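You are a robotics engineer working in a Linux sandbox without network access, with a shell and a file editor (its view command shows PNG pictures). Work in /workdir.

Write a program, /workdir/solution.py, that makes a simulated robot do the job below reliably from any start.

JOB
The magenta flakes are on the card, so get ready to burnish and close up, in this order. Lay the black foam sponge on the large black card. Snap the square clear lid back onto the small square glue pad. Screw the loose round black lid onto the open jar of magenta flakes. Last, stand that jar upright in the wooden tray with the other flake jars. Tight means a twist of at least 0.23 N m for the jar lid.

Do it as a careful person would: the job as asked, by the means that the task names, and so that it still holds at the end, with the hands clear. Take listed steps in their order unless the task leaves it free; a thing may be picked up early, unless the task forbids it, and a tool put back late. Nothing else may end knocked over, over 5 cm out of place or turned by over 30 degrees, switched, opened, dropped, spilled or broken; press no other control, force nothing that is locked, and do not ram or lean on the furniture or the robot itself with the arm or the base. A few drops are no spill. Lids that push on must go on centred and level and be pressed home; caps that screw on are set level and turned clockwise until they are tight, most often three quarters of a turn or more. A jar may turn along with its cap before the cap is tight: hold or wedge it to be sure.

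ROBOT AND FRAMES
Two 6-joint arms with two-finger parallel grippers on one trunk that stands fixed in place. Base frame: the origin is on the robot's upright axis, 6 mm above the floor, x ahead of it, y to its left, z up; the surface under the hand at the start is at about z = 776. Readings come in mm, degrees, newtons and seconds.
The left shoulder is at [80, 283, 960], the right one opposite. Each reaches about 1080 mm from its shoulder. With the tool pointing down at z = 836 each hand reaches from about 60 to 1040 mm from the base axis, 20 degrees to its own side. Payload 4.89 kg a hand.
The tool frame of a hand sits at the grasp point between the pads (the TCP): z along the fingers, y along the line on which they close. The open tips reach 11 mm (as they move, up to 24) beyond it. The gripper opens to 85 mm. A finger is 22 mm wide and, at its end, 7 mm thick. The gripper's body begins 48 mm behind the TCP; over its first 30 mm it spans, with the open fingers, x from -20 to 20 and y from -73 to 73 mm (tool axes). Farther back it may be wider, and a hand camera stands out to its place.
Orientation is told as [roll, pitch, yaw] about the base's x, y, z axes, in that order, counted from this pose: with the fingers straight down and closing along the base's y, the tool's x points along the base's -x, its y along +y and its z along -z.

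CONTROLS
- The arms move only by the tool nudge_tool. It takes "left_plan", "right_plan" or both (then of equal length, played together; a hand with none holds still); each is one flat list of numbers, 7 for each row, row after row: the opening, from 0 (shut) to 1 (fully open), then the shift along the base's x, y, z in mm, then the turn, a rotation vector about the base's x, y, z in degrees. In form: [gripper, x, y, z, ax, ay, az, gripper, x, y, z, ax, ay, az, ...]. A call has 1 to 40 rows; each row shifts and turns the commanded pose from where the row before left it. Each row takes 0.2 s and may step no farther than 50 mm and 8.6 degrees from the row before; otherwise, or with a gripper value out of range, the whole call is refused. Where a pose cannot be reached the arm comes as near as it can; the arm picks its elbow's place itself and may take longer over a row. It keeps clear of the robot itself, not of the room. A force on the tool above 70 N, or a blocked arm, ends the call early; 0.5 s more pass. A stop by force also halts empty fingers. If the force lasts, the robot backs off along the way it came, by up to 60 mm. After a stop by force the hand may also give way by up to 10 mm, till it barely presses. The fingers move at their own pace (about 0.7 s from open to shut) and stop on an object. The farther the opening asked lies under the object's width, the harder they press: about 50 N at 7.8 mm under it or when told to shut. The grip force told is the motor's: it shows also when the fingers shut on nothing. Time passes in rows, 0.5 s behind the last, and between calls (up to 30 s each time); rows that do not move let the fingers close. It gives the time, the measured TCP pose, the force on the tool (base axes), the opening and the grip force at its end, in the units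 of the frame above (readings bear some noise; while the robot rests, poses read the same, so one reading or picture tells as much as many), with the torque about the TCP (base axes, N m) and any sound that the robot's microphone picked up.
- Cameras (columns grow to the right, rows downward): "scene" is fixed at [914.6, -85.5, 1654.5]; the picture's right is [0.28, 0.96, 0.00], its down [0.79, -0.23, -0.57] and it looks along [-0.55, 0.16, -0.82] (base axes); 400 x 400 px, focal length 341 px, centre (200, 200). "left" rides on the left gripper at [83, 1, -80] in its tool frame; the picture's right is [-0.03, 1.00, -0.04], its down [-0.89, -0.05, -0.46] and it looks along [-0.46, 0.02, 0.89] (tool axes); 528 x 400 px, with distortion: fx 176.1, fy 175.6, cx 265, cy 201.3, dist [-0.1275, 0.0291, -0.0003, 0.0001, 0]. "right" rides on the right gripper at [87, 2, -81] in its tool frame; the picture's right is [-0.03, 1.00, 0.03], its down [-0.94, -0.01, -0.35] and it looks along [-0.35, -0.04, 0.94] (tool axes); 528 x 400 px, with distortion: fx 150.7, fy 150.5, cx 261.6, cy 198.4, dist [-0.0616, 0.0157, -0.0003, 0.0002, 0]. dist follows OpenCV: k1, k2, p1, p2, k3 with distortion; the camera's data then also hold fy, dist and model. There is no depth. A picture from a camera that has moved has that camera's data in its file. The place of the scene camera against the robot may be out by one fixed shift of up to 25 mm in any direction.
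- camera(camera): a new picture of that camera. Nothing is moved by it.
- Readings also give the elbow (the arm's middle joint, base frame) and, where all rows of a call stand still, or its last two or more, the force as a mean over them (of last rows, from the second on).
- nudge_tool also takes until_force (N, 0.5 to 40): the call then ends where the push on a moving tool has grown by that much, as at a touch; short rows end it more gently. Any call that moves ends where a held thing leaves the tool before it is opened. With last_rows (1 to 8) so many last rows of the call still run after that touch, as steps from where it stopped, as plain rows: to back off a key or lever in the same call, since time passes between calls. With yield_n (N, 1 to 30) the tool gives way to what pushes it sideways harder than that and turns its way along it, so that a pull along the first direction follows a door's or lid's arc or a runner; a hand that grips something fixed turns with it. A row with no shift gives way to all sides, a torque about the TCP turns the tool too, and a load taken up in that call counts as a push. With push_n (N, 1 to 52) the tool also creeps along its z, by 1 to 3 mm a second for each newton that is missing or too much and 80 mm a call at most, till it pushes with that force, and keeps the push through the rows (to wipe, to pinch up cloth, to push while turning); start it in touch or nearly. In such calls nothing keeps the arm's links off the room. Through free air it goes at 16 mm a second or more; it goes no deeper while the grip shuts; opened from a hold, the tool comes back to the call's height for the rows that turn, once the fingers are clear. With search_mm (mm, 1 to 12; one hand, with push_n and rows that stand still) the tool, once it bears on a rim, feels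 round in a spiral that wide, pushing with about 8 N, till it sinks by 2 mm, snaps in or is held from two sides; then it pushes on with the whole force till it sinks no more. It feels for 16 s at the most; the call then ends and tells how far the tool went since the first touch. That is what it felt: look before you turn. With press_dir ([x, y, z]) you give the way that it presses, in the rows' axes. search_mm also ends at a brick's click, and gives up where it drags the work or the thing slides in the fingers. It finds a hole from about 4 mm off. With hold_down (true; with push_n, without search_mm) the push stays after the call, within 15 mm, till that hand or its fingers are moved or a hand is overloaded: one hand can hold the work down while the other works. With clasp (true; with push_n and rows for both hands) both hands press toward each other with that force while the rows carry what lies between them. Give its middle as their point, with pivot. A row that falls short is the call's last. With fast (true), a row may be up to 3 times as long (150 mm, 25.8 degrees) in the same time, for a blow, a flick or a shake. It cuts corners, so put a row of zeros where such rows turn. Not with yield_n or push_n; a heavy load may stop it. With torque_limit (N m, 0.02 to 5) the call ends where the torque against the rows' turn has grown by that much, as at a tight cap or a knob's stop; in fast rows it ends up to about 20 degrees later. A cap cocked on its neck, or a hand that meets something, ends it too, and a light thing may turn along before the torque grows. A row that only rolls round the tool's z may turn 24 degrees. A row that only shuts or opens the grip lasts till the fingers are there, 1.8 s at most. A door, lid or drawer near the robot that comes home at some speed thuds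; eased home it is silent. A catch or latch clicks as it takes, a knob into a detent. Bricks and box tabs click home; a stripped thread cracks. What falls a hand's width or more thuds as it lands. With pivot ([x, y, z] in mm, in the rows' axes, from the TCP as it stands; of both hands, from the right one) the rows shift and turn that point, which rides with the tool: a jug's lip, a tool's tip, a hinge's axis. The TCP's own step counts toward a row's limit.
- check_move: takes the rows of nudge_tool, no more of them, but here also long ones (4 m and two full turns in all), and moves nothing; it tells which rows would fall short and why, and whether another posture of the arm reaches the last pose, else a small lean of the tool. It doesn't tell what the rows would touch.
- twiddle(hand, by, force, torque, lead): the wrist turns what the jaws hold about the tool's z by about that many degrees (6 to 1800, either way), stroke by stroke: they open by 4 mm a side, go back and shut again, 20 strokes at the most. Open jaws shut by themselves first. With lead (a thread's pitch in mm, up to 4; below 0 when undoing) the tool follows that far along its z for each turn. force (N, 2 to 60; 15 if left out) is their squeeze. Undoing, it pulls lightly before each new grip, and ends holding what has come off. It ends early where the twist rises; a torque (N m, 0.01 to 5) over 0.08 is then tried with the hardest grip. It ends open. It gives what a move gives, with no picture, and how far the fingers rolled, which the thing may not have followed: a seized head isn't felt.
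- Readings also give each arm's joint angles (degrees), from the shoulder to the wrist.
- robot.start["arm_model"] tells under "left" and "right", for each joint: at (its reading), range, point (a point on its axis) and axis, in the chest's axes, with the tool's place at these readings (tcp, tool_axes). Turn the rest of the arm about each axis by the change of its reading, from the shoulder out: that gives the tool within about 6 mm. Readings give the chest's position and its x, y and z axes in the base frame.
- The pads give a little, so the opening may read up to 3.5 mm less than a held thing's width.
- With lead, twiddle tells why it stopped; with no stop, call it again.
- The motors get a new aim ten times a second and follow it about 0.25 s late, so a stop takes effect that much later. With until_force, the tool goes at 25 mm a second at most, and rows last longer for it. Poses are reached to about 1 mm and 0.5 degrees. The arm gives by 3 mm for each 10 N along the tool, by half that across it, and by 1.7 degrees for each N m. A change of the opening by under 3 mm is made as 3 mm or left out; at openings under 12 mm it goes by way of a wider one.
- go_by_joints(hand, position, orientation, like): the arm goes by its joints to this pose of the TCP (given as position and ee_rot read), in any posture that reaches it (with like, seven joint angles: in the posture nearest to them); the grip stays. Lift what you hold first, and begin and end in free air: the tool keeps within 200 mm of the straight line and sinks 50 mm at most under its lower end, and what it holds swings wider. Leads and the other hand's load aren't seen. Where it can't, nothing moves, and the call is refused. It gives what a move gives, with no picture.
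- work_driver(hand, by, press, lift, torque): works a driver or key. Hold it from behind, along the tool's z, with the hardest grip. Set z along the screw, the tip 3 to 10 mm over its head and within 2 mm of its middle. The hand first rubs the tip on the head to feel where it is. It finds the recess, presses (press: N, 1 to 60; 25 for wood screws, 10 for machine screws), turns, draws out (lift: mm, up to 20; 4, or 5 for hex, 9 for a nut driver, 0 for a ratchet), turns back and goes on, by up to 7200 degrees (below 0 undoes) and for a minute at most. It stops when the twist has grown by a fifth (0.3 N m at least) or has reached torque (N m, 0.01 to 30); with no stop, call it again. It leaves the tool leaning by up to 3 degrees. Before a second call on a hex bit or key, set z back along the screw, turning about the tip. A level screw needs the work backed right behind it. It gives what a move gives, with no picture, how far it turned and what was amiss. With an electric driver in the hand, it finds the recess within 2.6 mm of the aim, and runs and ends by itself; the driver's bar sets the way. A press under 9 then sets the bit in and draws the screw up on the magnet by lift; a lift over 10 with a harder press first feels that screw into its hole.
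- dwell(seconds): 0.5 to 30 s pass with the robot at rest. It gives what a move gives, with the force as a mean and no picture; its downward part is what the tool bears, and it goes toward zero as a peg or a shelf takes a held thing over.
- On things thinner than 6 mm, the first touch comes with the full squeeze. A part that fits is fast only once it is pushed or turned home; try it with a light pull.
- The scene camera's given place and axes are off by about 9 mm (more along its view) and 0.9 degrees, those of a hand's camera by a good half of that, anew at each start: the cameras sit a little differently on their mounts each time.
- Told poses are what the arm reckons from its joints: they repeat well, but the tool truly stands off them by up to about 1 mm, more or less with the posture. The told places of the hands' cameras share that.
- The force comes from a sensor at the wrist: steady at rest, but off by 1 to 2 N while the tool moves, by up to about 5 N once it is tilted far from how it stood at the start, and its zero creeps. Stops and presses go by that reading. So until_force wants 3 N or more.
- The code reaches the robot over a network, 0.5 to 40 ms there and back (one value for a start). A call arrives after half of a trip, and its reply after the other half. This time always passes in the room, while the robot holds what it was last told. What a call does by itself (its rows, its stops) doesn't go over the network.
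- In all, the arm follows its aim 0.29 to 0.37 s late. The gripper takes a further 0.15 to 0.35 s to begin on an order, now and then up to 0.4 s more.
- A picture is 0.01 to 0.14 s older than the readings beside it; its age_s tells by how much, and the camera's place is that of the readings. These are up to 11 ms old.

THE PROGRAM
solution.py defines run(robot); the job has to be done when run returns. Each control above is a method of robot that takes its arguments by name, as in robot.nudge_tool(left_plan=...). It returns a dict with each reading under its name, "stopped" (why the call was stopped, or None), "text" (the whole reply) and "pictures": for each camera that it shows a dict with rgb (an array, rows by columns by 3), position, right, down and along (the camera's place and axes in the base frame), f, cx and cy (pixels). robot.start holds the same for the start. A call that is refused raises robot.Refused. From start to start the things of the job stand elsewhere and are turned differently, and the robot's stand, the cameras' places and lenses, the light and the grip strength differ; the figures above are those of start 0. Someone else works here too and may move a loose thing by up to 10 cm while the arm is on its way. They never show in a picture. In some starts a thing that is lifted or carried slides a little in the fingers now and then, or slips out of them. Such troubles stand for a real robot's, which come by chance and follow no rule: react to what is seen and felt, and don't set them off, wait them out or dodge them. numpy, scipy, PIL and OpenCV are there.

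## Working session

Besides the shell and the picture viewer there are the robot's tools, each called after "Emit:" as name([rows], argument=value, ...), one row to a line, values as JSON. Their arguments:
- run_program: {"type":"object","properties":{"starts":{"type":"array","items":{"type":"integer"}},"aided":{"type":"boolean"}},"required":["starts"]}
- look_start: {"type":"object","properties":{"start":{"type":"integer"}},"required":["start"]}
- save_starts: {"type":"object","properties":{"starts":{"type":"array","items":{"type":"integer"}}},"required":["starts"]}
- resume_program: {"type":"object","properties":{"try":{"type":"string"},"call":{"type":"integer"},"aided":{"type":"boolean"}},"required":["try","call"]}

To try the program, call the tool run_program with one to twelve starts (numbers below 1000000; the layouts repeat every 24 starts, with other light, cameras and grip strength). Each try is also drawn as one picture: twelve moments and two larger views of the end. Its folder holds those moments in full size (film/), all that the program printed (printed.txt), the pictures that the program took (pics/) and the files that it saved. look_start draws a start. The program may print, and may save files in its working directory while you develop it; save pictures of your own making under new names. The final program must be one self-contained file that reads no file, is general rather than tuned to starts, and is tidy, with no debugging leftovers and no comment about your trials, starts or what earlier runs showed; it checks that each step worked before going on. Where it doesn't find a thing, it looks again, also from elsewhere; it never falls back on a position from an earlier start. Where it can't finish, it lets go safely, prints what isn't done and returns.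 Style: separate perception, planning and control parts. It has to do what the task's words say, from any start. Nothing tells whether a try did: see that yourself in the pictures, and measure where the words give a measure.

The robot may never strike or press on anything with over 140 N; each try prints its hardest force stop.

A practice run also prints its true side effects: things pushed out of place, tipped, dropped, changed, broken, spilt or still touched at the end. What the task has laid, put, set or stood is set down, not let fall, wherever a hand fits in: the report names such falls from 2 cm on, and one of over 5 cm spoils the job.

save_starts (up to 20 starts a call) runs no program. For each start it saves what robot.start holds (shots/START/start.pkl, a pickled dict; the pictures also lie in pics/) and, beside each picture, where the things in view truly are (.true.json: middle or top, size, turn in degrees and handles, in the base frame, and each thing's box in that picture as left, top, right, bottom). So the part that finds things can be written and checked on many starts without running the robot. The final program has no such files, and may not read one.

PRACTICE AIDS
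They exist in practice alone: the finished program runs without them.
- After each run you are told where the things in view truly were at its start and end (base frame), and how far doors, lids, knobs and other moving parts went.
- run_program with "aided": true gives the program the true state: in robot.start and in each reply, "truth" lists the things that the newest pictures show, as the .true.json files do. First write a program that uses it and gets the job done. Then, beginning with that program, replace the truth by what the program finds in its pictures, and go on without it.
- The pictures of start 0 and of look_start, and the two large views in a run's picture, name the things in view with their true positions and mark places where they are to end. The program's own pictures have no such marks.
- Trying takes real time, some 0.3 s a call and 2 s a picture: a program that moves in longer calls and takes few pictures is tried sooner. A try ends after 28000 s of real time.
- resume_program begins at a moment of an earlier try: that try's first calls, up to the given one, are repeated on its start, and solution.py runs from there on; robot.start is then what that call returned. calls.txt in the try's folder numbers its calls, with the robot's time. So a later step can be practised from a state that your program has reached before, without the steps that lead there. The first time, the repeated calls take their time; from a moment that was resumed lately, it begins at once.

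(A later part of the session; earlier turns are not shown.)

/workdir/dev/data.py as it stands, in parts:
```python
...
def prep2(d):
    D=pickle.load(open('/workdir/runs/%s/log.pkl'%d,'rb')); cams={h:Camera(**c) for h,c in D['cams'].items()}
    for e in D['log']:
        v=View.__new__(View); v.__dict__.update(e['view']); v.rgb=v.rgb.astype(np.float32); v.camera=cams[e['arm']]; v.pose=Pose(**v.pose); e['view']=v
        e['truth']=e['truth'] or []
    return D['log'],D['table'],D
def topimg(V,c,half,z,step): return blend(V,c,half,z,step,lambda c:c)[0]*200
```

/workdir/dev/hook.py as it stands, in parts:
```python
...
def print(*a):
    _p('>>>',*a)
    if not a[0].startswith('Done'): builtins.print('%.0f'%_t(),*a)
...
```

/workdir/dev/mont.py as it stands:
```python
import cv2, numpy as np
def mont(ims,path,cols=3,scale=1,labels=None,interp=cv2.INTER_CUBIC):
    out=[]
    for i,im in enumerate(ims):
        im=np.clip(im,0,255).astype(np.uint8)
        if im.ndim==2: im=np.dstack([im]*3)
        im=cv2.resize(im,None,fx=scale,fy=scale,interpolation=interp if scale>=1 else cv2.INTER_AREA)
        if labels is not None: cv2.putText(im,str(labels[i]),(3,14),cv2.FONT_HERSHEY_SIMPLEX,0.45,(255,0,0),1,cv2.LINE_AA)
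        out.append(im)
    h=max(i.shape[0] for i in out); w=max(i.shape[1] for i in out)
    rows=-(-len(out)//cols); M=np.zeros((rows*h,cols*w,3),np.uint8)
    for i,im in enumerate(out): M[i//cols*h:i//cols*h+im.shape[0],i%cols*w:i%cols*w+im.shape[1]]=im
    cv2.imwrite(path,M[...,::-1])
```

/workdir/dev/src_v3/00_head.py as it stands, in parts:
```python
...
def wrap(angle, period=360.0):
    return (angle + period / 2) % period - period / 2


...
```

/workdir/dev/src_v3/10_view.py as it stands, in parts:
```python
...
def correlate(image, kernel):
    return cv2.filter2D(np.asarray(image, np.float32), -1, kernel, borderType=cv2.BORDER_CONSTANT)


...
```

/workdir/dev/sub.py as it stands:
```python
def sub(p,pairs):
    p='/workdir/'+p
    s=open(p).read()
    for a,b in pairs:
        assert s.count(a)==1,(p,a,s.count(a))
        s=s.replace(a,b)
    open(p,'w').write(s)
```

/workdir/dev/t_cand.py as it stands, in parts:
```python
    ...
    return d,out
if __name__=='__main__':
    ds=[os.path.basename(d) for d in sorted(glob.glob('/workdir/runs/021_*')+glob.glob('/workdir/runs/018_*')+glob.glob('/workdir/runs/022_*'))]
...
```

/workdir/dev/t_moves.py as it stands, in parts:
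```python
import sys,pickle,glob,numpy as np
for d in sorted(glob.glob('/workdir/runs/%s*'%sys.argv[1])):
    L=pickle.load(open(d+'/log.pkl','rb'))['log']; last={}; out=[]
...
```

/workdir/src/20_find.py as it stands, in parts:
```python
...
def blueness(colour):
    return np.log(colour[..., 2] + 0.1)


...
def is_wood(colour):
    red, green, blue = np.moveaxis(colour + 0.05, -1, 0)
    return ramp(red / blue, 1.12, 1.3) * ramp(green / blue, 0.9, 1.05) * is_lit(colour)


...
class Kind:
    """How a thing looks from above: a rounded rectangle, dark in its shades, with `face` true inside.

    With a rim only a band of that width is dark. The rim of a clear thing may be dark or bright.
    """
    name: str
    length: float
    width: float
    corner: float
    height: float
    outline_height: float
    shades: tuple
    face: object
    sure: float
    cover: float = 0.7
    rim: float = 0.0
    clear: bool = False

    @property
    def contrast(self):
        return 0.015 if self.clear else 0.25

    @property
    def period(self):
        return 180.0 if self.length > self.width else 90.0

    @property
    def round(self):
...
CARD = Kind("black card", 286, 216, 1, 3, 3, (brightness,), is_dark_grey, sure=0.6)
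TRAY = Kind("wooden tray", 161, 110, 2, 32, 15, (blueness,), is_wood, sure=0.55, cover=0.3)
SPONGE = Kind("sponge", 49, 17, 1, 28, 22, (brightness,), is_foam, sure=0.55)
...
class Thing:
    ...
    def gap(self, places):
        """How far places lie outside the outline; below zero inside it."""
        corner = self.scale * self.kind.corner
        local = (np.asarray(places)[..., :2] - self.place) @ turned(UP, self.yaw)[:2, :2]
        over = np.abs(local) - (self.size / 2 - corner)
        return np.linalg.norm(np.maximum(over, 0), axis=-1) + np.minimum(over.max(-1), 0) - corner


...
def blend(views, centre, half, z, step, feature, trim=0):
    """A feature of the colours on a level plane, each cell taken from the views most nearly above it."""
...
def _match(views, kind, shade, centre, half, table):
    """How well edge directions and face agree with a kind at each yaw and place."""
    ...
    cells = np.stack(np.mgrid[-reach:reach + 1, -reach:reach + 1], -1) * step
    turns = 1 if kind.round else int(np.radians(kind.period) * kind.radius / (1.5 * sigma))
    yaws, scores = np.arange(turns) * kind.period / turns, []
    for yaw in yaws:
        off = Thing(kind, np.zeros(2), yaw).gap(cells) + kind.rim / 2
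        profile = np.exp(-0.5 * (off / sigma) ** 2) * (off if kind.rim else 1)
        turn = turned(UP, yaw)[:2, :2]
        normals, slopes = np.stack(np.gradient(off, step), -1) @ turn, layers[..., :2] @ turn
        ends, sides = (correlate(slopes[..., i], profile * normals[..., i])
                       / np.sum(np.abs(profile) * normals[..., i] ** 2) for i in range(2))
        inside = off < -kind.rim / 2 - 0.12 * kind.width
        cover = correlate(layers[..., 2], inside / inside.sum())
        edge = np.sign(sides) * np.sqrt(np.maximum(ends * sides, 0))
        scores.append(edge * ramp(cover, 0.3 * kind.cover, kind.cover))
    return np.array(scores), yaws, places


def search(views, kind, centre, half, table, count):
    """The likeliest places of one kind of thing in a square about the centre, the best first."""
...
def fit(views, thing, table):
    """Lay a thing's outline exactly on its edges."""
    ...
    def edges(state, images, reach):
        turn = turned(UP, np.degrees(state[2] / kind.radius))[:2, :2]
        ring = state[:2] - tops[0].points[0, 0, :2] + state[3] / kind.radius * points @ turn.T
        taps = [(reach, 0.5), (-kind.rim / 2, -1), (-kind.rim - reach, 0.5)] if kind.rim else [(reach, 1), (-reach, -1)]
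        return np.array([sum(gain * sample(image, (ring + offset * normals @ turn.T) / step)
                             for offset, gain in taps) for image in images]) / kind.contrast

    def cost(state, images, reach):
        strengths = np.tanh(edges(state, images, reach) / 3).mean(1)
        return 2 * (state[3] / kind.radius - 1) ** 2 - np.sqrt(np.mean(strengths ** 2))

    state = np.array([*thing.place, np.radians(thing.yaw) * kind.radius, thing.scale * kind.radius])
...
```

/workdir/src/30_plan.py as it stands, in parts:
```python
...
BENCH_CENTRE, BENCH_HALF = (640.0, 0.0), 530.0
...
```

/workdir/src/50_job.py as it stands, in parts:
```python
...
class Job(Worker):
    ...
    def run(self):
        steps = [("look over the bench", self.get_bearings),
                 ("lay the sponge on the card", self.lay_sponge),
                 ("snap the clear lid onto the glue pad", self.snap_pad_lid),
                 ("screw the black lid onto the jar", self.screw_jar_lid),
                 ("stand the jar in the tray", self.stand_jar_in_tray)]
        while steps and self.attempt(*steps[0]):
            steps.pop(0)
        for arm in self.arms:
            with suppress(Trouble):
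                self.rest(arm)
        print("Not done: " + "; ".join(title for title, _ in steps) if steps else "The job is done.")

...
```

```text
truly, at the start (base frame, mm): burnishing sponge middle [768.0, 227.0, 805.0]; large black card middle [612.0, -56.0, 793.0], its own corners [[502.0, 85.0, 792.0], [507.0, -201.0, 792.0], [723.0, -196.0, 793.0], [717.0, 90.0, 793.0]], 100% lying open; mini stamp pad middle [311.0, -44.0, 797.0], turned 86.0 degrees; magenta flake jar middle [454.0, 18.0, 803.0], turned 43.0 degrees; wooden jar tray top [308.0, 397.0, 794.0], turned -142.0 degrees; heart stamp middle [664.0, 354.0, 814.0], turned -165.0 degrees; star stamp middle [744.0, 424.0, 814.0], turned -93.0 degrees; ring stamp middle [590.0, 361.0, 814.0], turned -101.0 degrees; blister tray middle [761.0, 225.0, 801.0], turned -82.0 degrees; jar lid middle [650.0, 496.0, 813.0], turned -51.0 degrees; empty jar middle [650.0, 496.0, 803.0], turned -51.0 degrees; soft mop brush middle [535.0, 368.0, 798.0], turned -11.0 degrees; glue pen middle [561.0, -306.0, 798.0], turned -98.0 degrees; box dust tab middle [912.0, 277.0, 808.0], turned to 0.0 degrees (shut 95.0, open 0.0); pen cap middle [608.0, -314.0, 798.0], turned -98.0 degrees; small dish middle [628.0, 591.0, 804.0], turned -65.0 degrees
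truly, at the end (base frame, mm): burnishing sponge middle [612.0, -58.0, 805.0]; large black card middle [612.0, -56.0, 793.0], its own corners [[501.0, 85.0, 792.0], [507.0, -201.0, 792.0], [723.0, -196.0, 793.0], [717.0, 90.0, 793.0]], 100% lying open; mini stamp pad middle [312.0, -44.0, 797.0], turned 86.0 degrees; wooden jar tray top [308.0, 397.0, 794.0], turned -142.0 degrees; jar lid middle [333.0, 450.0, 817.0], turned -109.0 degrees; card blank middle [548.0, -610.0, 790.0], its own corners [[474.0, -557.0, 790.0], [473.0, -662.0, 790.0], [621.0, -663.0, 790.0], [622.0, -558.0, 790.0]], 100% lying open; jar lid middle [366.0, 407.0, 817.0], turned 176.0 degrees; card blank middle [545.0, -740.0, 790.0], its own corners [[478.0, -678.0, 790.0], [465.0, -782.0, 790.0], [611.0, -801.0, 790.0], [625.0, -697.0, 790.0]], 100% lying open; jar lid middle [325.0, 376.0, 817.0], turned -159.0 degrees; small dish middle [628.0, 591.0, 804.0], turned -65.0 degrees; wooden jar tray middle [308.0, 397.0, 799.0], turned -142.0 degrees; kitchen scale tare button middle [570.0, 772.0, 809.0], slid to -0.0 (shut 0.0, open 2.0); jar lid middle [269.0, 383.0, 817.0], turned -89.0 degrees; jar lid middle [650.0, 496.0, 813.0], turned -51.0 degrees; empty jar middle [650.0, 496.0, 803.0], turned -51.0 degrees; soft mop brush middle [535.0, 368.0, 798.0], turned -11.0 degrees
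truly, parts that move: box dust tab turns from 95 (shut) to 0 (open) degrees: 0 at the start, 0 to 0 on the way, 0 at the end; window box lid turns from 0 (shut) to 170 (open) degrees: -0 at the start, -0 to -0 on the way, -0 at the end; box flap turns from 0 (shut) to 150 (open) degrees: 88 at the start, 88 to 88 on the way, 88 at the end; kitchen scale tare button slides from 0 (shut) to 2 (open) mm: -0 at the start, -0 to -0 on the way, -0 at the end; heat tool switch slides from 0 (shut) to 14 (open) mm: 0 at the start, 0 to 0 on the way, 0 at the end; dial turns from 0 (shut) to 355 (open) degrees: 0 at the start, 0 to 0 on the way, 0 at the end
452 The jar's lid is turned to 0.42 N m.
558 The job is done.

start 55: the program ran to its end; ended at 530 s after 305 calls; force stops 0; side effects: none; picture: runs/026_start55/film.png
truly, at the start (base frame, mm): burnishing sponge middle [755.0, 283.0, 799.0]; large black card middle [633.0, -16.0, 786.0], its own corners [[507.0, 110.0, 786.0], [546.0, -173.0, 786.0], [760.0, -143.0, 787.0], [721.0, 140.0, 787.0]], 100% lying open; mini stamp pad middle [461.0, -354.0, 791.0], turned -133.0 degrees; magenta flake jar middle [262.0, 113.0, 797.0], turned 67.0 degrees; wooden jar tray top [335.0, 224.0, 788.0], turned 158.0 degrees; glue pen middle [612.0, -271.0, 792.0], turned -91.0 degrees; pen cap middle [660.0, -274.0, 792.0], turned -91.0 degrees; ring stamp middle [613.0, 375.0, 808.0], turned -33.0 degrees; jar lid middle [394.0, 230.0, 811.0], turned -169.0 degrees; blister tray middle [748.0, 280.0, 795.0], turned -75.0 degrees; star stamp middle [698.0, 367.0, 808.0], turned -57.0 degrees; green flake jar middle [394.0, 230.0, 801.0], turned -169.0 degrees; soft mop brush middle [509.0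, 395.0, 791.0], turned -166.0 degrees; jar lid middle [374.0, 180.0, 811.0], turned 116.0 degrees; paper sheet middle [652.0, 15.0, 786.0], its own corners [[524.0, 137.0, 786.0], [567.0, -139.0, 786.0], [780.0, -106.0, 786.0], [737.0, 170.0, 786.0]], 100% lying open; paper sheet middle [661.0, 15.0, 786.0], its own corners [[533.0, 137.0, 786.0], [576.0, -139.0, 786.0], [789.0, -106.0, 789.0], [746.0, 170.0, 786.0]], 100% lying open
truly, at the end (base frame, mm): burnishing sponge middle [635.0, -16.0, 799.0]; large black card middle [634.0, -16.0, 786.0], its own corners [[507.0, 110.0, 786.0], [546.0, -173.0, 786.0], [760.0, -143.0, 787.0], [721.0, 140.0, 787.0]], 100% lying open; mini stamp pad middle [464.0, -356.0, 791.0], turned -129.0 degrees; wooden jar tray top [335.0, 224.0, 788.0], turned 158.0 degrees; small dish middle [564.0, 630.0, 798.0], turned -69.0 degrees; jar lid middle [604.0, 540.0, 807.0], turned -100.0 degrees; card blank middle [635.0, -574.0, 784.0], its own corners [[556.0, -530.0, 784.0], [567.0, -634.0, 784.0], [714.0, -618.0, 784.0], [703.0, -514.0, 784.0]], 100% lying open; pad lid middle [464.0, -356.0, 796.0], turned -128.0 degrees; soft mop brush middle [509.0, 395.0, 791.0], turned -166.0 degrees; card blank middle [647.0, -704.0, 784.0], its own corners [[574.0, -650.0, 784.0], [572.0, -755.0, 784.0], [720.0, -757.0, 784.0], [722.0, -652.0, 784.0]], 100% lying open; dial middle [676.0, 719.0, 831.0], turned to 0.0 degrees (shut 0.0, open 355.0); kitchen timer middle [676.0, 719.0, 801.0], turned -76.0 degrees; ring stamp middle [613.0, 375.0, 808.0], turned -33.0 degrees; kitchen scale middle [595.0, 837.0, 793.0], turned -67.0 degrees; heart stamp middle [683.0, 449.0, 808.0], turned -122.0 degrees; jar lid middle [303.0, 251.0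, 811.0], turned -98.0 degrees
truly, parts that move: window box lid turns from 0 (shut) to 170 (open) degrees: -0 at the start, -0 to -0 on the way, -0 at the end; box dust tab turns from 95 (shut) to 0 (open) degrees: 0 at the start, 0 to 0 on the way, 0 at the end; box flap turns from 0 (shut) to 150 (open) degrees: 88 at the start, 88 to 88 on the way, 88 at the end; kitchen scale tare button slides from 0 (shut) to 2 (open) mm: -0 at the start, -0 to -0 on the way, -0 at the end; dial turns from 0 (shut) to 355 (open) degrees: 0 at the start, 0 to 0 on the way, 0 at the end; heat tool switch slides from 0 (shut) to 14 (open) mm: 0 at the start, 0 to 0 on the way, 0 at the end
433 The jar's lid is turned to 0.78 N m.
530 The job is done.

start 56: the program ran to its end; ended at 539 s after 303 calls; force stops 0; side effects: none; picture: runs/026_start56/film.png
truly, at the start (base frame, mm): burnishing sponge middle [969.0, 105.0, 795.0]; large black card middle [807.0, -175.0, 782.0], its own corners [[699.0, -31.0, 782.0], [699.0, -317.0, 781.0], [915.0, -318.0, 782.0], [915.0, -32.0, 782.0]], 100% lying open; mini stamp pad middle [501.0, -287.0, 786.0], turned -86.0 degrees; magenta flake jar middle [590.0, 202.0, 792.0], turned -156.0 degrees; wooden jar tray top [593.0, 364.0, 783.0], turned -27.0 degrees; jar lid middle [605.0, 388.0, 806.0], turned -44.0 degrees; soft mop brush middle [741.0, 250.0, 787.0], turned -174.0 degrees; pad lid middle [531.0, -410.0, 785.0], turned -55.0 degrees; glue pen middle [750.0, -424.0, 787.0], turned -99.0 degrees; jar lid middle [562.0, -166.0, 784.0], turned -95.0 degrees; ring stamp middle [828.0, 213.0, 803.0], turned -64.0 degrees; wooden jar tray middle [593.0, 364.0, 788.0], turned -27.0 degrees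; jar lid middle [535.0, 363.0, 806.0], turned 6.0 degrees; jar lid middle [559.0, 411.0, 806.0], turned -69.0 degrees; green flake jar middle [535.0, 363.0, 796.0], turned 6.0 degrees; jar lid middle [877.0, 386.0, 802.0], turned -59.0 degrees
truly, at the end (base frame, mm): burnishing sponge middle [809.0, -173.0, 795.0]; large black card middle [807.0, -175.0, 782.0], its own corners [[699.0, -31.0, 782.0], [699.0, -317.0, 781.0], [915.0, -318.0, 782.0], [915.0, -32.0, 782.0]], 100% lying open; mini stamp pad middle [501.0, -287.0, 786.0], turned -86.0 degrees; wooden jar tray top [593.0, 364.0, 783.0], turned -27.0 degrees; jar lid middle [559.0, 411.0, 806.0], turned -69.0 degrees; jar lid middle [535.0, 363.0, 806.0], turned 6.0 degrees; jar lid middle [605.0, 388.0, 806.0], turned -44.0 degrees; wooden jar tray middle [593.0, 364.0, 788.0], turned -27.0 degrees; pad lid middle [501.0, -287.0, 791.0], turned 4.0 degrees; jar lid middle [621.0, 335.0, 806.0], turned -78.0 degrees; card blank middle [731.0, -727.0, 779.0], its own corners [[658.0, -672.0, 779.0], [655.0, -777.0, 779.0], [803.0, -782.0, 779.0], [806.0, -677.0, 779.0]], 100% lying open; glue pen middle [750.0, -424.0, 787.0], turned -99.0 degrees
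truly, parts that move: box dust tab turns from 95 (shut) to 0 (open) degrees: 0 at the start, 0 to 0 on the way, 0 at the end; dial turns from 0 (shut) to 355 (open) degrees: 0 at the start, 0 to 0 on the way, 0 at the end; window box lid turns from 0 (shut) to 170 (open) degrees: -0 at the start, -0 to -0 on the way, -0 at the end; box flap turns from 0 (shut) to 150 (open) degrees: 88 at the start, 88 to 88 on the way, 88 at the end
439 The jar's lid is turned to 0.43 N m.
538 The job is done.

start 57: the program ran to its end; ended at 524 s after 290 calls; force stops 0; side effects: none; picture: runs/026_start57/film.png
truly, at the start (base frame, mm): burnishing sponge middle [733.0, 256.0, 797.0]; large black card middle [591.0, -34.0, 784.0], its own corners [[473.0, 101.0, 784.0], [493.0, -184.0, 784.0], [708.0, -170.0, 785.0], [689.0, 116.0, 784.0]], 100% lying open; mini stamp pad middle [434.0, -92.0, 789.0], turned 32.0 degrees; magenta flake jar middle [263.0, -8.0, 795.0], turned -142.0 degrees; wooden jar tray top [281.0, 134.0, 785.0], turned 11.0 degrees; ring stamp middle [573.0, 307.0, 806.0], turned -33.0 degrees; glue pen middle [551.0, -287.0, 790.0], turned -95.0 degrees; soft mop brush middle [493.0, 385.0, 790.0], turned -8.0 degrees; pen cap middle [599.0, -293.0, 790.0], turned -95.0 degrees; heart stamp middle [568.0, 416.0, 806.0], turned -127.0 degrees; pad lid middle [336.0, -294.0, 788.0], turned -31.0 degrees; blister tray middle [726.0, 253.0, 792.0], turned -79.0 degrees; jar lid middle [276.0, 160.0, 809.0], turned -6.0 degrees; paper sheet middle [611.0, -4.0, 784.0], its own corners [[492.0, 126.0, 784.0], [516.0, -153.0, 784.0], [731.0, -134.0, 784.0], [707.0, 144.0, 784.0]], 100% lying open; paper sheet middle [620.0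, -5.0, 784.0], its own corners [[501.0, 125.0, 784.0], [525.0, -153.0, 784.0], [740.0, -135.0, 787.0], [716.0, 143.0, 784.0]], 100% lying open; silver flake jar middle [276.0, 160.0, 799.0], turned -6.0 degrees
truly, at the end (base frame, mm): burnishing sponge middle [588.0, -35.0, 797.0]; large black card middle [591.0, -34.0, 784.0], its own corners [[473.0, 101.0, 784.0], [493.0, -184.0, 784.0], [708.0, -170.0, 785.0], [689.0, 116.0, 784.0]], 100% lying open; mini stamp pad middle [434.0, -92.0, 789.0], turned 31.0 degrees; wooden jar tray top [281.0, 134.0, 785.0], turned 11.0 degrees; card blank middle [553.0, -591.0, 782.0], its own corners [[477.0, -541.0, 782.0], [481.0, -646.0, 782.0], [629.0, -640.0, 782.0], [625.0, -536.0, 782.0]], 100% lying open; small dish middle [571.0, 609.0, 796.0], turned -112.0 degrees; card blank middle [556.0, -721.0, 782.0], its own corners [[487.0, -662.0, 782.0], [478.0, -767.0, 782.0], [625.0, -779.0, 782.0], [634.0, -675.0, 782.0]], 100% lying open; jar lid middle [623.0, 526.0, 805.0], turned -87.0 degrees; heart stamp middle [568.0, 416.0, 806.0], turned -127.0 degrees; soft mop brush middle [493.0, 385.0, 790.0], turned -8.0 degrees; card blank middle [559.0, -856.0, 782.0], its own corners [[484.0, -805.0, 782.0], [486.0, -910.0, 782.0], [634.0, -907.0, 782.0], [632.0, -802.0, 782.0]], 100% lying open; star stamp middle [702.0, 456.0, 806.0], turned -101.0 degrees; ring stamp middle [573.0, 307.0, 806.0], turned -33.0 degrees; glue pen middle [551.0, -287.0, 790.0], turned -95.0 degrees; pen cap middle [599.0, -293.0, 790.0], turned -95.0 degrees; embosser lever middle [795.0, -711.0, 841.0], turned to -14.0 degrees (shut -14.0, open 1.0)
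truly, parts that move: window box lid turns from 0 (shut) to 170 (open) degrees: -0 at the start, -0 to -0 on the way, -0 at the end; box dust tab turns from 95 (shut) to 0 (open) degrees: 0 at the start, 0 to 0 on the way, 0 at the end; box flap turns from 0 (shut) to 150 (open) degrees: 88 at the start, 88 to 88 on the way, 88 at the end; kitchen scale tare button slides from 0 (shut) to 2 (open) mm: -0 at the start, -0 to -0 on the way, -0 at the end; dial turns from 0 (shut) to 355 (open) degrees: 0 at the start, 0 to 0 on the way, 0 at the end; heat tool switch slides from 0 (shut) to 14 (open) mm: 0 at the start, 0 to 0 on the way, 0 at the end; embosser lever turns from -14 (shut) to 1 (open) degrees: -14 at the start, -14 to -14 on the way, -14 at the end
425 The jar's lid is turned to 0.43 N m.
524 The job is done.

start 58: the program ran to its end; ended at 564 s after 321 calls; force stops 0; side effects: none; picture: runs/026_start58/film.png
truly, at the start (base frame, mm): burnishing sponge middle [789.0, 223.0, 791.0]; large black card middle [644.0, -66.0, 779.0], its own corners [[528.0, 71.0, 778.0], [544.0, -215.0, 778.0], [760.0, -202.0, 779.0], [743.0, 83.0, 779.0]], 100% lying open; mini stamp pad middle [401.0, -366.0, 783.0], turned 54.0 degrees; magenta flake jar middle [481.0, -121.0, 789.0], turned 103.0 degrees; wooden jar tray top [436.0, 270.0, 780.0], turned 68.0 degrees; pen cap middle [649.0, -324.0, 784.0], turned -96.0 degrees; glue pen middle [601.0, -318.0, 784.0], turned -96.0 degrees; ring stamp middle [640.0, 292.0, 800.0], turned -74.0 degrees; soft mop brush middle [550.0, 355.0, 784.0], turned -8.0 degrees; jar lid middle [442.0, 211.0, 803.0], turned 101.0 degrees; small non-stick sheet middle [810.0, -350.0, 778.0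], its own corners [[850.0, -263.0, 778.0], [716.0, -330.0, 778.0], [770.0, -437.0, 778.0], [904.0, -370.0, 778.0]], 100% lying open; jar lid middle [411.0, 280.0, 803.0], turned 51.0 degrees; green flake jar middle [442.0, 211.0, 793.0], turned 101.0 degrees; wooden jar tray middle [436.0, 270.0, 785.0], turned 68.0 degrees; jar lid middle [392.0, 231.0, 803.0], turned 26.0 degrees; heart stamp middle [698.0, 357.0, 800.0], turned -121.0 degrees
truly, at the end (base frame, mm): burnishing sponge middle [641.0, -65.0, 791.0]; large black card middle [644.0, -66.0, 779.0], its own corners [[528.0, 71.0, 778.0], [544.0, -215.0, 778.0], [760.0, -202.0, 779.0], [743.0, 83.0, 779.0]], 100% lying open; mini stamp pad middle [414.0, -429.0, 783.0], turned 52.0 degrees; wooden jar tray top [436.0, 270.0, 780.0], turned 68.0 degrees; pad lid middle [414.0, -429.0, 788.0], turned -127.0 degrees; card blank middle [600.0, -622.0, 776.0], its own corners [[525.0, -571.0, 776.0], [527.0, -676.0, 776.0], [675.0, -672.0, 776.0], [672.0, -567.0, 776.0]], 100% lying open; card blank middle [602.0, -752.0, 776.0], its own corners [[533.0, -692.0, 776.0], [523.0, -797.0, 776.0], [671.0, -811.0, 776.0], [680.0, -706.0, 776.0]], 100% lying open; jar lid middle [462.0, 302.0, 803.0], turned -106.0 degrees; jar lid middle [411.0, 280.0, 803.0], turned 51.0 degrees; soft mop brush middle [550.0, 355.0, 784.0], turned -8.0 degrees; wooden jar tray middle [436.0, 270.0, 785.0], turned 68.0 degrees; glue pen middle [601.0, -318.0, 784.0], turned -96.0 degrees; jar lid middle [392.0, 231.0, 803.0], turned 26.0 degrees; card blank middle [604.0, -887.0, 776.0], its own corners [[529.0, -835.0, 776.0], [530.0, -940.0, 776.0], [678.0, -938.0, 776.0], [677.0, -834.0, 776.0]], 100% lying open; pen cap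 middle [649.0, -324.0, 784.0], turned -96.0 degrees; heart stamp middle [698.0, 357.0, 800.0], turned -121.0 degrees
truly, parts that move: box dust tab turns from 95 (shut) to 0 (open) degrees: 0 at the start, 0 to 0 on the way, 0 at the end; window box lid turns from 0 (shut) to 170 (open) degrees: -0 at the start, -0 to -0 on the way, -0 at the end; box flap turns from 0 (shut) to 150 (open) degrees: 88 at the start, 88 to 88 on the way, 88 at the end; kitchen scale tare button slides from 0 (shut) to 2 (open) mm: -0 at the start, -0 to -0 on the way, -0 at the end; dial turns from 0 (shut) to 355 (open) degrees: 0 at the start, 0 to 0 on the way, 0 at the end; heat tool switch slides from 0 (shut) to 14 (open) mm: 0 at the start, 0 to 0 on the way, 0 at the end
458 The jar's lid is turned to 0.43 N m.
564 The job is done.

start 59: the program ran to its end; ended at 545 s after 304 calls; force stops 0; side effects: none; picture: runs/026_start59/film.png
truly, at the start (base frame, mm): burnishing sponge middle [815.0, 260.0, 791.0]; large black card middle [658.0, -22.0, 778.0], its own corners [[548.0, 119.0, 778.0], [552.0, -167.0, 777.0], [768.0, -164.0, 778.0], [764.0, 122.0, 778.0]], 100% lying open; mini stamp pad middle [323.0, -222.0, 782.0], turned 6.0 degrees; magenta flake jar middle [478.0, 273.0, 788.0], turned 30.0 degrees; wooden jar tray top [334.0, 126.0, 779.0], turned -96.0 degrees; ring stamp middle [682.0, 335.0, 799.0], turned -114.0 degrees; soft mop brush middle [585.0, 402.0, 783.0], turned -174.0 degrees; heart stamp middle [680.0, 439.0, 799.0], turned -116.0 degrees; glue pen middle [604.0, -273.0, 783.0], turned -99.0 degrees; paper sheet middle [680.0, 7.0, 777.0], its own corners [[568.0, 143.0, 777.0], [576.0, -136.0, 777.0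], [792.0, -130.0, 777.0], [784.0, 150.0, 777.0]], 100% lying open; paper sheet middle [689.0, 6.0, 777.0], its own corners [[577.0, 142.0, 777.0], [585.0, -137.0, 777.0], [801.0, -130.0, 780.0], [793.0, 148.0, 777.0]], 100% lying open; pen cap middle [652.0, -281.0, 783.0], turned -99.0 degrees; jar lid middle [697.0, 528.0, 798.0], turned -120.0 degrees; empty jar middle [697.0, 528.0, 788.0], turned -120.0 degrees; jar lid middle [412.0, -18.0, 780.0], turned -94.0 degrees; star stamp middle [817.0, 420.0, 799.0], turned -81.0 degrees
truly, at the end (base frame, mm): burnishing sponge middle [660.0, -22.0, 791.0]; large black card middle [658.0, -22.0, 778.0], its own corners [[548.0, 119.0, 778.0], [552.0, -167.0, 777.0], [768.0, -164.0, 778.0], [764.0, 122.0, 778.0]], 100% lying open; mini stamp pad middle [324.0, -222.0, 782.0], turned 6.0 degrees; wooden jar tray top [334.0, 126.0, 779.0], turned -96.0 degrees; card blank middle [590.0, -576.0, 775.0], its own corners [[517.0, -522.0, 775.0], [515.0, -627.0, 775.0], [663.0, -629.0, 775.0], [665.0, -524.0, 775.0]], 100% lying open; card blank middle [586.0, -706.0, 775.0], its own corners [[520.0, -644.0, 775.0], [506.0, -748.0, 775.0], [652.0, -768.0, 775.0], [667.0, -664.0, 775.0]], 100% lying open; small dish middle [668.0, 614.0, 789.0], turned -143.0 degrees; soft mop brush middle [585.0, 402.0, 783.0], turned -174.0 degrees; card blank middle [582.0, -841.0, 775.0], its own corners [[510.0, -786.0, 775.0], [507.0, -891.0, 775.0], [654.0, -896.0, 775.0], [658.0, -791.0, 775.0]], 100% lying open; heart stamp middle [680.0, 439.0, 799.0], turned -116.0 degrees; kitchen scale middle [676.0, 843.0, 784.0], turned -54.0 degrees; ring stamp middle [682.0, 335.0, 799.0], turned -114.0 degrees; glue pen middle [604.0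, -273.0, 783.0], turned -99.0 degrees; pad lid middle [324.0, -222.0, 787.0], turned -84.0 degrees
truly, parts that move: window box lid turns from 0 (shut) to 170 (open) degrees: -0 at the start, -0 to -0 on the way, -0 at the end; box dust tab turns from 95 (shut) to 0 (open) degrees: -0 at the start, -0 to -0 on the way, -0 at the end; box flap turns from 0 (shut) to 150 (open) degrees: 88 at the start, 88 to 88 on the way, 88 at the end; kitchen scale tare button slides from 0 (shut) to 2 (open) mm: -0 at the start, -0 to -0 on the way, -0 at the end; heat tool switch slides from 0 (shut) to 14 (open) mm: 0 at the start, 0 to 0 on the way, 0 at the end; dial turns from 0 (shut) to 355 (open) degrees: 0 at the start, 0 to 0 on the way, 0 at the end
448 The jar's lid is turned to 0.42 N m.
545 The job is done.
```

```bash
cd /workdir; grep -E "wooden tray|CHECK" runs/026_start51/debug.txt | cut -c1-200 | head -14; for s in 48 49 50 52 53 54 55 56 57 58 59; do grep "locate  wooden" runs/026_start$s/debug.txt | cut -c30-140; done; for s in 53 55; do grep -B9 "is turned to" runs/026_start$s/debug.txt | cut -c1-190; done
```

```text
 113.8 candidates  V16 wooden tray [640.00,0.00] 530.00 -> [<wooden tray [317.  159.8] y81.8 s1.000 q0.49>] 
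 548.9 search V2 [317.  159.8] -> [<wooden tray [314.8 160.7] y85.1 s1.000 q0.47>]
 560.7 candidates  V3 wooden tray [317.  159.8] 170 -> [<wooden tray [247.1 141.8] y176.7 s1.000 q0.49>] 
 569.4 search V2 [247.1 141.8] -> [<wooden tray [244.9 142.7] y0.0 s1.000 q0.43>]
 612.6 candidates  V16 wooden tray [640.00,0.00] 530.00 -> [<wooden tray [246.7 141.4] y176.7 s1.000 q0.51>] 
 628.5 search V2 [246.7 141.4] -> [<wooden tray [247.6 142.3] y0.0 s1.000 q0.43>]
 628.5 >>> Trouble while trying to stand the jar in the tray: the wooden tray is not to be found.
 680.0 candidates  V16 wooden tray [640.00,0.00] 530.00 -> [<wooden tray [317.  159.8] y85.1 s1.000 q0.50>] 
 696.1 search V2 [317.  159.8] -> [<wooden tray [314.8 160.7] y85.1 s1.000 q0.48>]
 696.1 >>> Trouble while trying to stand the jar in the tray: the wooden tray is not to be found.
 737.0 candidates  V16 wooden tray [640.00,0.00] 530.00 -> [<wooden tray [317.  159.8] y81.8 s1.000 q0.50>] 
 752.2 search V2 [317.  159.8] -> [<wooden tray [290.4 139.3] y176.7 s1.000 q0.48>]
 760.5 search V2 [290.4 139.3] -> [<wooden tray [315.7 161.6] y85.1 s1.000 q0.48>]
 768.7 search V2 [315.7 161.6] -> [<wooden tray [316.6 159.4] y81.8 s1.000 q0.47>]
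 [<wooden tray [309.3 328.1] y3.6 s1.035 q0.83>,V2] TRUE [311.0, 327.0, 777.0] y-176.0 tNone 
 [<wooden tray [309.7 327.8] y3.7 s1.035 q0.88>,V2] TRUE [311.0, 327.0, 777.0] y-176.0 tNone 
 [<wooden tray [388.2 372.5] y-2.8 s1.006 q0.83>,V2] TRUE [388.0, 374.0, 790.0] y177.0 tNone 
 [<wooden tray [388.1 372.9] y-2.9 s1.007 q0.86>,V2] TRUE [388.0, 374.0, 790.0] y177.0 tNone 
 [<wooden tray [424.3 368.9] y65.0 s0.995 q0.68>,V2] TRUE [423.0, 369.0, 778.0] y-115.0 tNone 
 [<wooden tray [424.1 369. ] y64.9 s0.996 q0.75>,V2] TRUE [423.0, 369.0, 778.0] y-115.0 tNone 
 [<wooden tray [338.3 225.1] y69.9 s0.999 q0.86>,V2] TRUE [337.0, 225.0, 793.0] y-110.0 tNone 
 [<wooden tray [338.3 225.3] y69.8 s1.000 q0.88>,V2] TRUE [337.0, 225.0, 793.0] y-110.0 tNone 
 [<wooden tray [473.7 253.1] y12.4 s0.999 q0.87>,V2] TRUE [474.0, 254.0, 788.0] y-168.0 tNone 
 [<wooden tray [473.7 253.3] y12.5 s1.000 q0.89>,V2] TRUE [474.0, 254.0, 788.0] y-168.0 tNone 
 [<wooden tray [309.3 396. ] y38.0 s1.001 q0.79>,V2] TRUE [308.0, 397.0, 794.0] y-142.0 tNone 
 [<wooden tray [309.2 396.1] y38.0 s1.002 q0.84>,V2] TRUE [308.0, 397.0, 794.0] y-142.0 tNone 
 [<wooden tray [335.6 223.3] y-21.4 s1.006 q0.85>,V2] TRUE [335.0, 224.0, 788.0] y158.0 tNone 
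 [<wooden tray [335.6 223.3] y-21.3 s1.006 q0.87>,V2] TRUE [335.0, 224.0, 788.0] y158.0 tNone 
 [<wooden tray [593.8 364.6] y-26.7 s0.995 q0.85>,V2] TRUE [593.0, 364.0, 783.0] y-27.0 tNone 
 [<wooden tray [593.9 364.3] y-26.6 s0.995 q0.85>,V2] TRUE [593.0, 364.0, 783.0] y-27.0 tNone 
 [<wooden tray [281.2 134. ] y11.0 s1.000 q0.78>,V2] TRUE [281.0, 134.0, 785.0] y11.0 tNone 
 [<wooden tray [281.  134.1] y11.0 s1.000 q0.80>,V2] TRUE [281.0, 134.0, 785.0] y11.0 tNone 
 [<wooden tray [436.6 269.8] y68.0 s1.003 q0.83>,V2] TRUE [436.0, 270.0, 780.0] y68.0 tNone 
 [<wooden tray [436.5 269.7] y68.1 s1.002 q0.85>,V2] TRUE [436.0, 270.0, 780.0] y68.0 tNone 
 [<wooden tray [335.  126.4] y84.0 s1.001 q0.82>,V2] TRUE [334.0, 126.0, 779.0] y-96.0 tNone 
 [<wooden tray [334.8 126.3] y84.0 s1.001 q0.84>,V2] TRUE [334.0, 126.0, 779.0] y-96.0 tNone 
 420.1   play left 1 {}  | P([464.3  52.8 865.9] -53.0 [-29.8   0.2]) F[ 1.5 -0.9 -0.4] tw0.33 w42.0 sq86.3  
 421.3   play left 1 {}  | P([463.9  53.  866. ] -54.1 [-29.8  -0.1]) F[ 2.4 -1.8 -0.6] tw0.34 w42.0 sq86.0  
 422.6   play left 1 {}  | P([464.4  52.7 865.9] -56.0 [-30.    0.3]) F[ 1.5 -1.8 -0.8] tw0.39 w42.0 sq86.8  
 423.8   play left 1 {}  | P([464.2  52.7 866. ] -57.2 [-29.7   0. ]) F[ 1.2 -0.7 -0.6] tw0.41 w42.0 sq86.5  
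 424.9   play left 1 {}  | P([463.9  52.9 866. ] -58.7 [-29.8  -0.1]) F[ 2.9 -1.2 -0.1] tw0.42 w42.0 sq86.2  
 426.1   play left 1 {}  | P([464.6  52.7 865.7] -60.5 [-29.9   0.3]) F[-0.6 -1.2  0. ] tw0.41 w42.0 sq86.0  
 427.4   play left 1 {}  | P([464.3  52.7 866. ] -61.5 [-29.7  -0. ]) F[ 0.6 -0.6 -1.1] tw0.42 w42.0 sq86.4  
 428.6   play left 1 {}  | P([463.9  52.9 866. ] -63.4 [-29.8   0. ]) F[ 3.4 -1.5 -0.9] tw0.41 w42.0 sq86.4  
 429.8   play left 1 {}  | P([464.5  53.1 866. ] -64.3 [-29.7   0.3]) F[ 1.6 -3.1  0.4] tw0.70 w42.0 sq86.6  
 429.8 >>> The jar's lid is turned to 0.69 N m.
 423.1   play left 1 {}  | P([457.9  14.2 867.2] -53.7 [-29.9  -0. ]) F[-1.2 -1.  -1.6] tw0.33 w42.0 sq72.5  
 424.3   play left 1 {}  | P([458.   14.5 867.2] -55.1 [-29.9   0.2]) F[ 0.  -2.7 -1.5] tw0.35 w42.0 sq71.6  
 425.6   play left 1 {}  | P([458.   14.2 867.3] -56.8 [-29.9   0.3]) F[-0.4 -1.7 -2. ] tw0.33 w42.0 sq72.2  
 426.8   play left 1 {}  | P([457.6  14.5 867.4] -57.8 [-29.8   0. ]) F[ 1.2 -3.5 -1.7] tw0.41 w42.0 sq72.0  
 428.0   play left 1 {}  | P([458.4  14.7 867.2] -60.0 [-30.1   0.2]) F[-0.4 -4.1 -2.4] tw0.41 w42.0 sq71.8  
 429.2   play left 1 {}  | P([458.   14.3 867.5] -61.1 [-29.9   0.1]) F[ 1.2 -2.5 -2. ] tw0.39 w42.0 sq71.8  
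 430.4   play left 1 {}  | P([457.7  14.6 867.4] -62.7 [-29.7   0.1]) F[ 1.9 -3.7 -2.7] tw0.42 w42.0 sq72.6  
 431.6   play left 1 {}  | P([458.   14.4 867.3] -64.0 [-29.8   0.2]) F[ 0.8 -2.7 -1.7] tw0.42 w42.0 sq72.7  
 432.8   play left 1 {}  | P([458.2  14.2 867.4] -65.1 [-30.    0.1]) F[ 0.6 -3.1 -0.7] tw0.78 w42.0 sq72.3  
 432.8 >>> The jar's lid is turned to 0.78 N m.
```

```bash
cd /workdir; for f in runs/026_*/debug.txt runs/023_*/debug.txt; do echo -n "${f:5:11} "; grep -B30 "is turned to" $f | grep "play left" | sed -E 's/.*\] (-?[0-9.]+) \[.* tw(-?[0-9.]+) .*/\2/' | tail -22 | tr '\n' ' ' | sed 's/0\././g'; echo; done
cd dev; cat > t_y.py <<'E'
from data import *
L,z,D=prep2('026_start51')
i=[k for k,e in enumerate(L) if abs(e['t']-548.9)<0.2][-1]
V=[L[i-1]['view'],L[i]['view']]
c=(284,141)
im=topimg(V,c,130,z+15,0.8)
col=im/200
ims=[im,np.dstack([is_wood(col)*255]*3),np.dstack([(blueness(col)+2.3)*100]*3)]
cv2.imwrite('/workdir/dbg/y.png',np.clip(np.hstack(ims),0,255).astype(np.uint8)[...,::-1])
t=Thing(TRAY,np.array(c,float),176.)
colr,pl=blend(V,c,130,z+15,2,lambda c:c)
ins=t.gap(pl)<-14
print(D['cams']['left']['white'],is_wood(colr)[ins].mean(),np.percentile(colr[ins&(pl[...,0]<265)],[10,50,90],axis=0))
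E
python t_y.py
```

```text
026_start48 -.01 -.01 .02 -.00 .01 -.02 -.01 -.02 -.01 -.01 -.02 .17 .21 .23 .24 .26 .31 .31 .35 .38 .41 .43 
026_start49 .01 .00 .01 -.01 -.01 .00 -.00 .00 -.04 -.03 .14 .18 .19 .18 .24 .26 .28 .30 .32 .35 .37 .39 
026_start50 .01 .05 -.00 -.01 -.02 -.00 .00 -.00 -.05 .07 .12 .12 .16 .19 .21 .23 .25 .30 .32 .34 .34 .37 
026_start51 .00 .01 .04 .05 .02 .00 -.00 -.00 .00 -.00 .03 .26 .28 .31 .32 .35 .36 .40 .42 .44 .46 .47 
026_start52 .01 .01 -.01 .00 -.01 -.01 -.01 .01 .01 .15 .17 .18 .23 .25 .27 .29 .33 .35 .34 .38 .39 .44 
026_start53 .00 -.00 -.00 -.01 -.01 .16 .17 .19 .22 .23 .25 .29 .31 .33 .34 .39 .41 .42 .41 .42 .41 .70 
026_start54 -.02 -.03 -.01 -.02 -.05 -.03 -.03 .11 .14 .14 .16 .23 .23 .26 .28 .31 .33 .36 .36 .40 .39 .41 
026_start55 -.03 -.01 .00 -.01 -.01 .12 .16 .20 .21 .23 .24 .27 .28 .33 .35 .33 .41 .41 .39 .42 .42 .78 
026_start56 -.03 -.02 .05 .01 -.01 -.03 -.04 -.03 -.03 -.02 -.03 -.01 .20 .22 .22 .27 .31 .33 .35 .35 .40 .42 
026_start57 .03 .02 .00 -.01 .01 -.00 .01 -.01 -.02 -.01 .13 .17 .19 .22 .24 .26 .29 .32 .30 .35 .38 .40 
026_start58 .04 -.01 .01 .00 -.01 .01 -.01 .00 .00 -.03 .09 .15 .18 .20 .24 .25 .27 .30 .32 .35 .37 .40 
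026_start59 .03 -.02 -.02 -.03 -.01 -.03 -.02 -.03 -.06 -.05 .10 .13 .14 .21 .21 .23 .27 .26 .32 .33 .33 .37 
023_start25 .01 .02 .11 .05 .03 .01 .01 .02 .01 .02 .02 .02 .03 .27 .29 .33 .33 .35 .39 .41 .43 .45 
023_start26 .01 .03 .02 .07 .06 .03 .01 .02 .02 .02 .03 .08 .25 .32 .31 .38 .38 .41 .43 .44 .49 .52 
023_start28 
023_start31 -.02 .03 -.02 -.02 -.02 -.01 -.00 .00 -.06 .12 .16 .18 .20 .22 .24 .28 .29 .33 .34 .34 .34 .36 
023_start37 -.00 .09 .04 .03 .01 -.02 -.00 .00 .01 .04 .05 .04 .23 .26 .28 .31 .35 .37 .40 .43 .44 .46 
023_start39 .01 .00 -.01 .01 -.01 -.03 -.02 -.01 -.01 -.02 .01 -.00 .20 .23 .25 .28 .29 .32 .35 .35 .40 .41 
[218.73 207.19 199.68] 0.7141127 [[0.5  0.4  0.31]
 [0.65 0.51 0.4 ]
 [0.73 0.6  0.48]]
```

View /workdir/dbg/y.png

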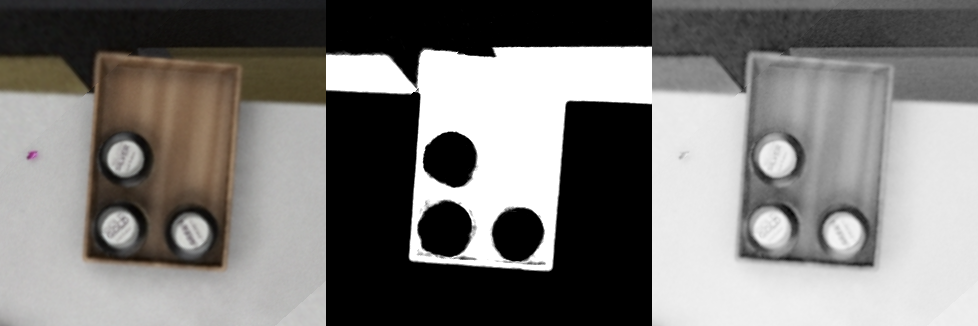

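```bash
cd /workdir/dev; python - <<'E'
from sub import sub
sub('src/20_find.py',[
('''    With a rim only a band of that width is dark. The rim of a clear thing may be dark or bright.
''','''    With a rim only a band of that width is dark. The rim of a clear thing may be dark or bright,
    and a thing that overhangs the table is bright against the floor.
'''),
('''    clear: bool = False

''','''    clear: bool = False
    may_overhang: bool = False

'''),
('sure=0.55, cover=0.3)','sure=0.55, cover=0.3, may_overhang=True)'),
('''        ends, sides = (correlate(''','''        if kind.may_overhang:
            normals, slopes = np.abs(normals), slopes ** 2 - slopes[..., ::-1] ** 2
        ends, sides = (correlate('''),
('''        strengths = np.tanh(edges(state, images, reach) / 3).mean(1)
''','''        strengths = np.tanh(edges(state, images, reach) / 3)
        strengths = (np.abs(strengths) if kind.may_overhang else strengths).mean(1)
'''),
])
E
cat > t_tray.py <<'E'
from data import *
from multiprocessing import Pool
def one(d):
    L,z,D=prep2(d); T=[t for e in L for t in e['truth'] if t['name']=='wooden jar tray'][0]
    C=[t for e in L for t in e['truth'] if t['name']=='large black card'][0]; cx=C.get('centre',C.get('top'))[0]
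    c=np.array(T.get('centre',T.get('top'))[:2]); out=d+' '
    near=[e['view'] for e in L if 'stand_jar_in_tray' in e['by']][:2]
    for V,half in(([e['view'] for e in L[:16]],0),(near,70)):
        if not V: continue
        for k in (replace(TRAY,may_overhang=False),TRAY):
            S,Y,P=sol._match(V,k,k.shades[0],c if half else BENCH_CENTRE,half or BENCH_HALF,z)
            ok=(np.linalg.norm(P-c,axis=-1)<13)[None]&(np.abs(wrap(Y-T['yaw'],180))<12)[:,None,None]
            zone=((P[...,0]>215)&(P[...,0]<cx))[None]
            out+=' %.2f/%.2f'%(S[ok].max(),S[~ok&zone].max())
        out+=' |'
    if near:
        t=fit(near,search(near,TRAY,c,35,z,1)[0],z); out+=' %s %.1f %.3f'%(t.place-c,wrap(t.yaw-T['yaw'],180),t.scale)
    return out
if __name__=='__main__':
    ds=[os.path.basename(d) for p in sys.argv[1:] for d in sorted(glob.glob('/workdir/runs/%s*'%p))]
    for o in Pool(2).imap(one,ds): print(o,flush=True)
E
time python t_tray.py 026 021 018 023 2>&1 | tail -45
```

```text
026_start48  0.75/0.49 0.65/0.41 | 0.84/0.52 0.75/0.49 | [-1.6  -0.53] -0.4 1.030
026_start49  0.73/0.49 0.66/0.48 | 0.83/0.64 0.78/0.48 | [ 0.14 -1.48] 0.2 1.006
026_start50  0.60/0.45 0.60/0.40 | 0.68/0.45 0.69/0.50 | [ 1.33 -0.06] -0.0 0.995
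026_start51  0.39/0.49 0.65/0.46 | 0.48/0.48 0.63/0.43 | [-2.08 -1.85] 0.5 1.023
026_start52  0.77/0.55 0.63/0.51 | 0.86/0.49 0.81/0.52 | [1.31 0.12] -0.1 0.999
026_start53  0.71/0.57 0.61/0.48 | 0.87/0.48 0.81/0.47 | [-0.28 -0.87] 0.4 1.000
026_start54  0.79/0.52 0.69/0.45 | 0.78/0.49 0.72/0.47 | [ 1.32 -1.  ] -0.0 1.001
026_start55  0.70/0.53 0.59/0.50 | 0.83/0.49 0.79/0.53 | [ 0.61 -0.67] 0.6 1.006
026_start56  0.82/0.51 0.68/0.56 | 0.86/0.48 0.80/0.59 | [0.82 0.56] 0.3 0.995
026_start57  0.76/0.48 0.64/0.59 | 0.79/0.55 0.71/0.61 | [0.21 0.05] -0.0 1.000
026_start58  0.79/0.57 0.66/0.56 | 0.83/0.47 0.79/0.58 | [ 0.64 -0.2 ] 0.1 1.003
026_start59  0.77/0.52 0.65/0.49 | 0.82/0.50 0.78/0.53 | [1.  0.4] -0.0 1.000
021_start10  0.78/0.58 0.64/0.57 | 0.82/0.47 0.80/0.59 | [-0.32 -0.69] 0.0 1.001
021_start11  0.83/0.54 0.71/0.49 | 0.86/0.51 0.81/0.54 | [0.18 0.43] 0.2 0.998
021_start12  0.73/0.52 0.60/0.42 | 0.85/0.51 0.79/0.45 | [ 0.3  -0.75] 0.6 0.998
021_start13  0.81/0.57 0.66/0.50 |
021_start14  0.86/0.53 0.75/0.52 | 0.88/0.53 0.85/0.62 | [-0.41  0.87] 0.3 1.005
021_start17  0.87/0.50 0.77/0.59 | 0.86/0.47 0.83/0.59 | [-0.47  0.52] 0.1 1.007
021_start18  0.68/0.49 0.66/0.54 | 0.84/0.48 0.79/0.49 | [ 0.42 -0.85] -0.6 1.000
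021_start19  0.72/0.52 0.57/0.44 | 0.83/0.47 0.79/0.53 | [0.14 0.74] -0.4 0.999
021_start3  0.58/0.50 0.57/0.48 | 0.58/0.54 0.59/0.46 | [-1.49 -0.79] -0.0 1.018
021_start5  0.68/0.56 0.59/0.46 | 0.85/0.47 0.79/0.49 | [-0.18 -0.76] 0.5 0.999
021_start8  0.82/0.53 0.70/0.57 | 0.88/0.48 0.83/0.63 | [0.32 0.2 ] 0.4 0.997
021_start9  0.73/0.56 0.60/0.51 | 0.74/0.57 0.70/0.63 | [ 0.06 -0.22] -0.1 1.004
018_start0  0.75/0.51 0.60/0.44 | 0.82/0.49 0.74/0.48 | [ 0.75 -0.05] -0.4 0.996
018_start1  0.62/0.53 0.58/0.49 | 0.83/0.65 0.74/0.44 | [ 0.36 -1.09] -0.1 0.994
018_start15  0.57/0.53 0.66/0.46 | 0.78/0.49 0.68/0.40 | [ 1.06 -0.88] 0.5 0.993
018_start16  0.82/0.54 0.67/0.46 | 0.84/0.49 0.79/0.51 | [0.74 0.3 ] -0.1 0.997
018_start2  0.70/0.48 0.63/0.44 | 0.75/0.45 0.72/0.55 | [1.13 0.44] -0.1 1.001
018_start3  0.58/0.50 0.57/0.48 |
018_start4  0.79/0.57 0.65/0.50 | 0.86/0.50 0.80/0.51 | [ 1.82 -1.27] -0.0 1.004
018_start6  0.66/0.50 0.59/0.42 | 0.70/0.48 0.67/0.46 | [1.32 0.26] -0.4 0.991
023_start25  0.61/0.61 0.69/0.54 | 0.86/0.64 0.78/0.46 | [ 0.4  -0.98] 0.1 0.999
023_start26  0.63/0.48 0.63/0.47 | 0.79/0.46 0.71/0.52 | [1.23 0.4 ] -0.0 0.995
023_start28  0.75/0.54 0.59/0.47 |
023_start31  0.65/0.52 0.58/0.45 | 0.81/0.49 0.77/0.50 | [ 0.63 -0.65] 0.7 0.999
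023_start37  0.73/0.53 0.58/0.48 | 0.86/0.47 0.80/0.58 | [-0.41  0.31] 0.3 0.999
023_start39  0.53/0.53 0.70/0.55 | 0.82/0.48 0.77/0.45 | [-0.17 -0.36] 0.3 1.001
real	1m21.440s
user	2m29.088s
sys	0m6.384s
```

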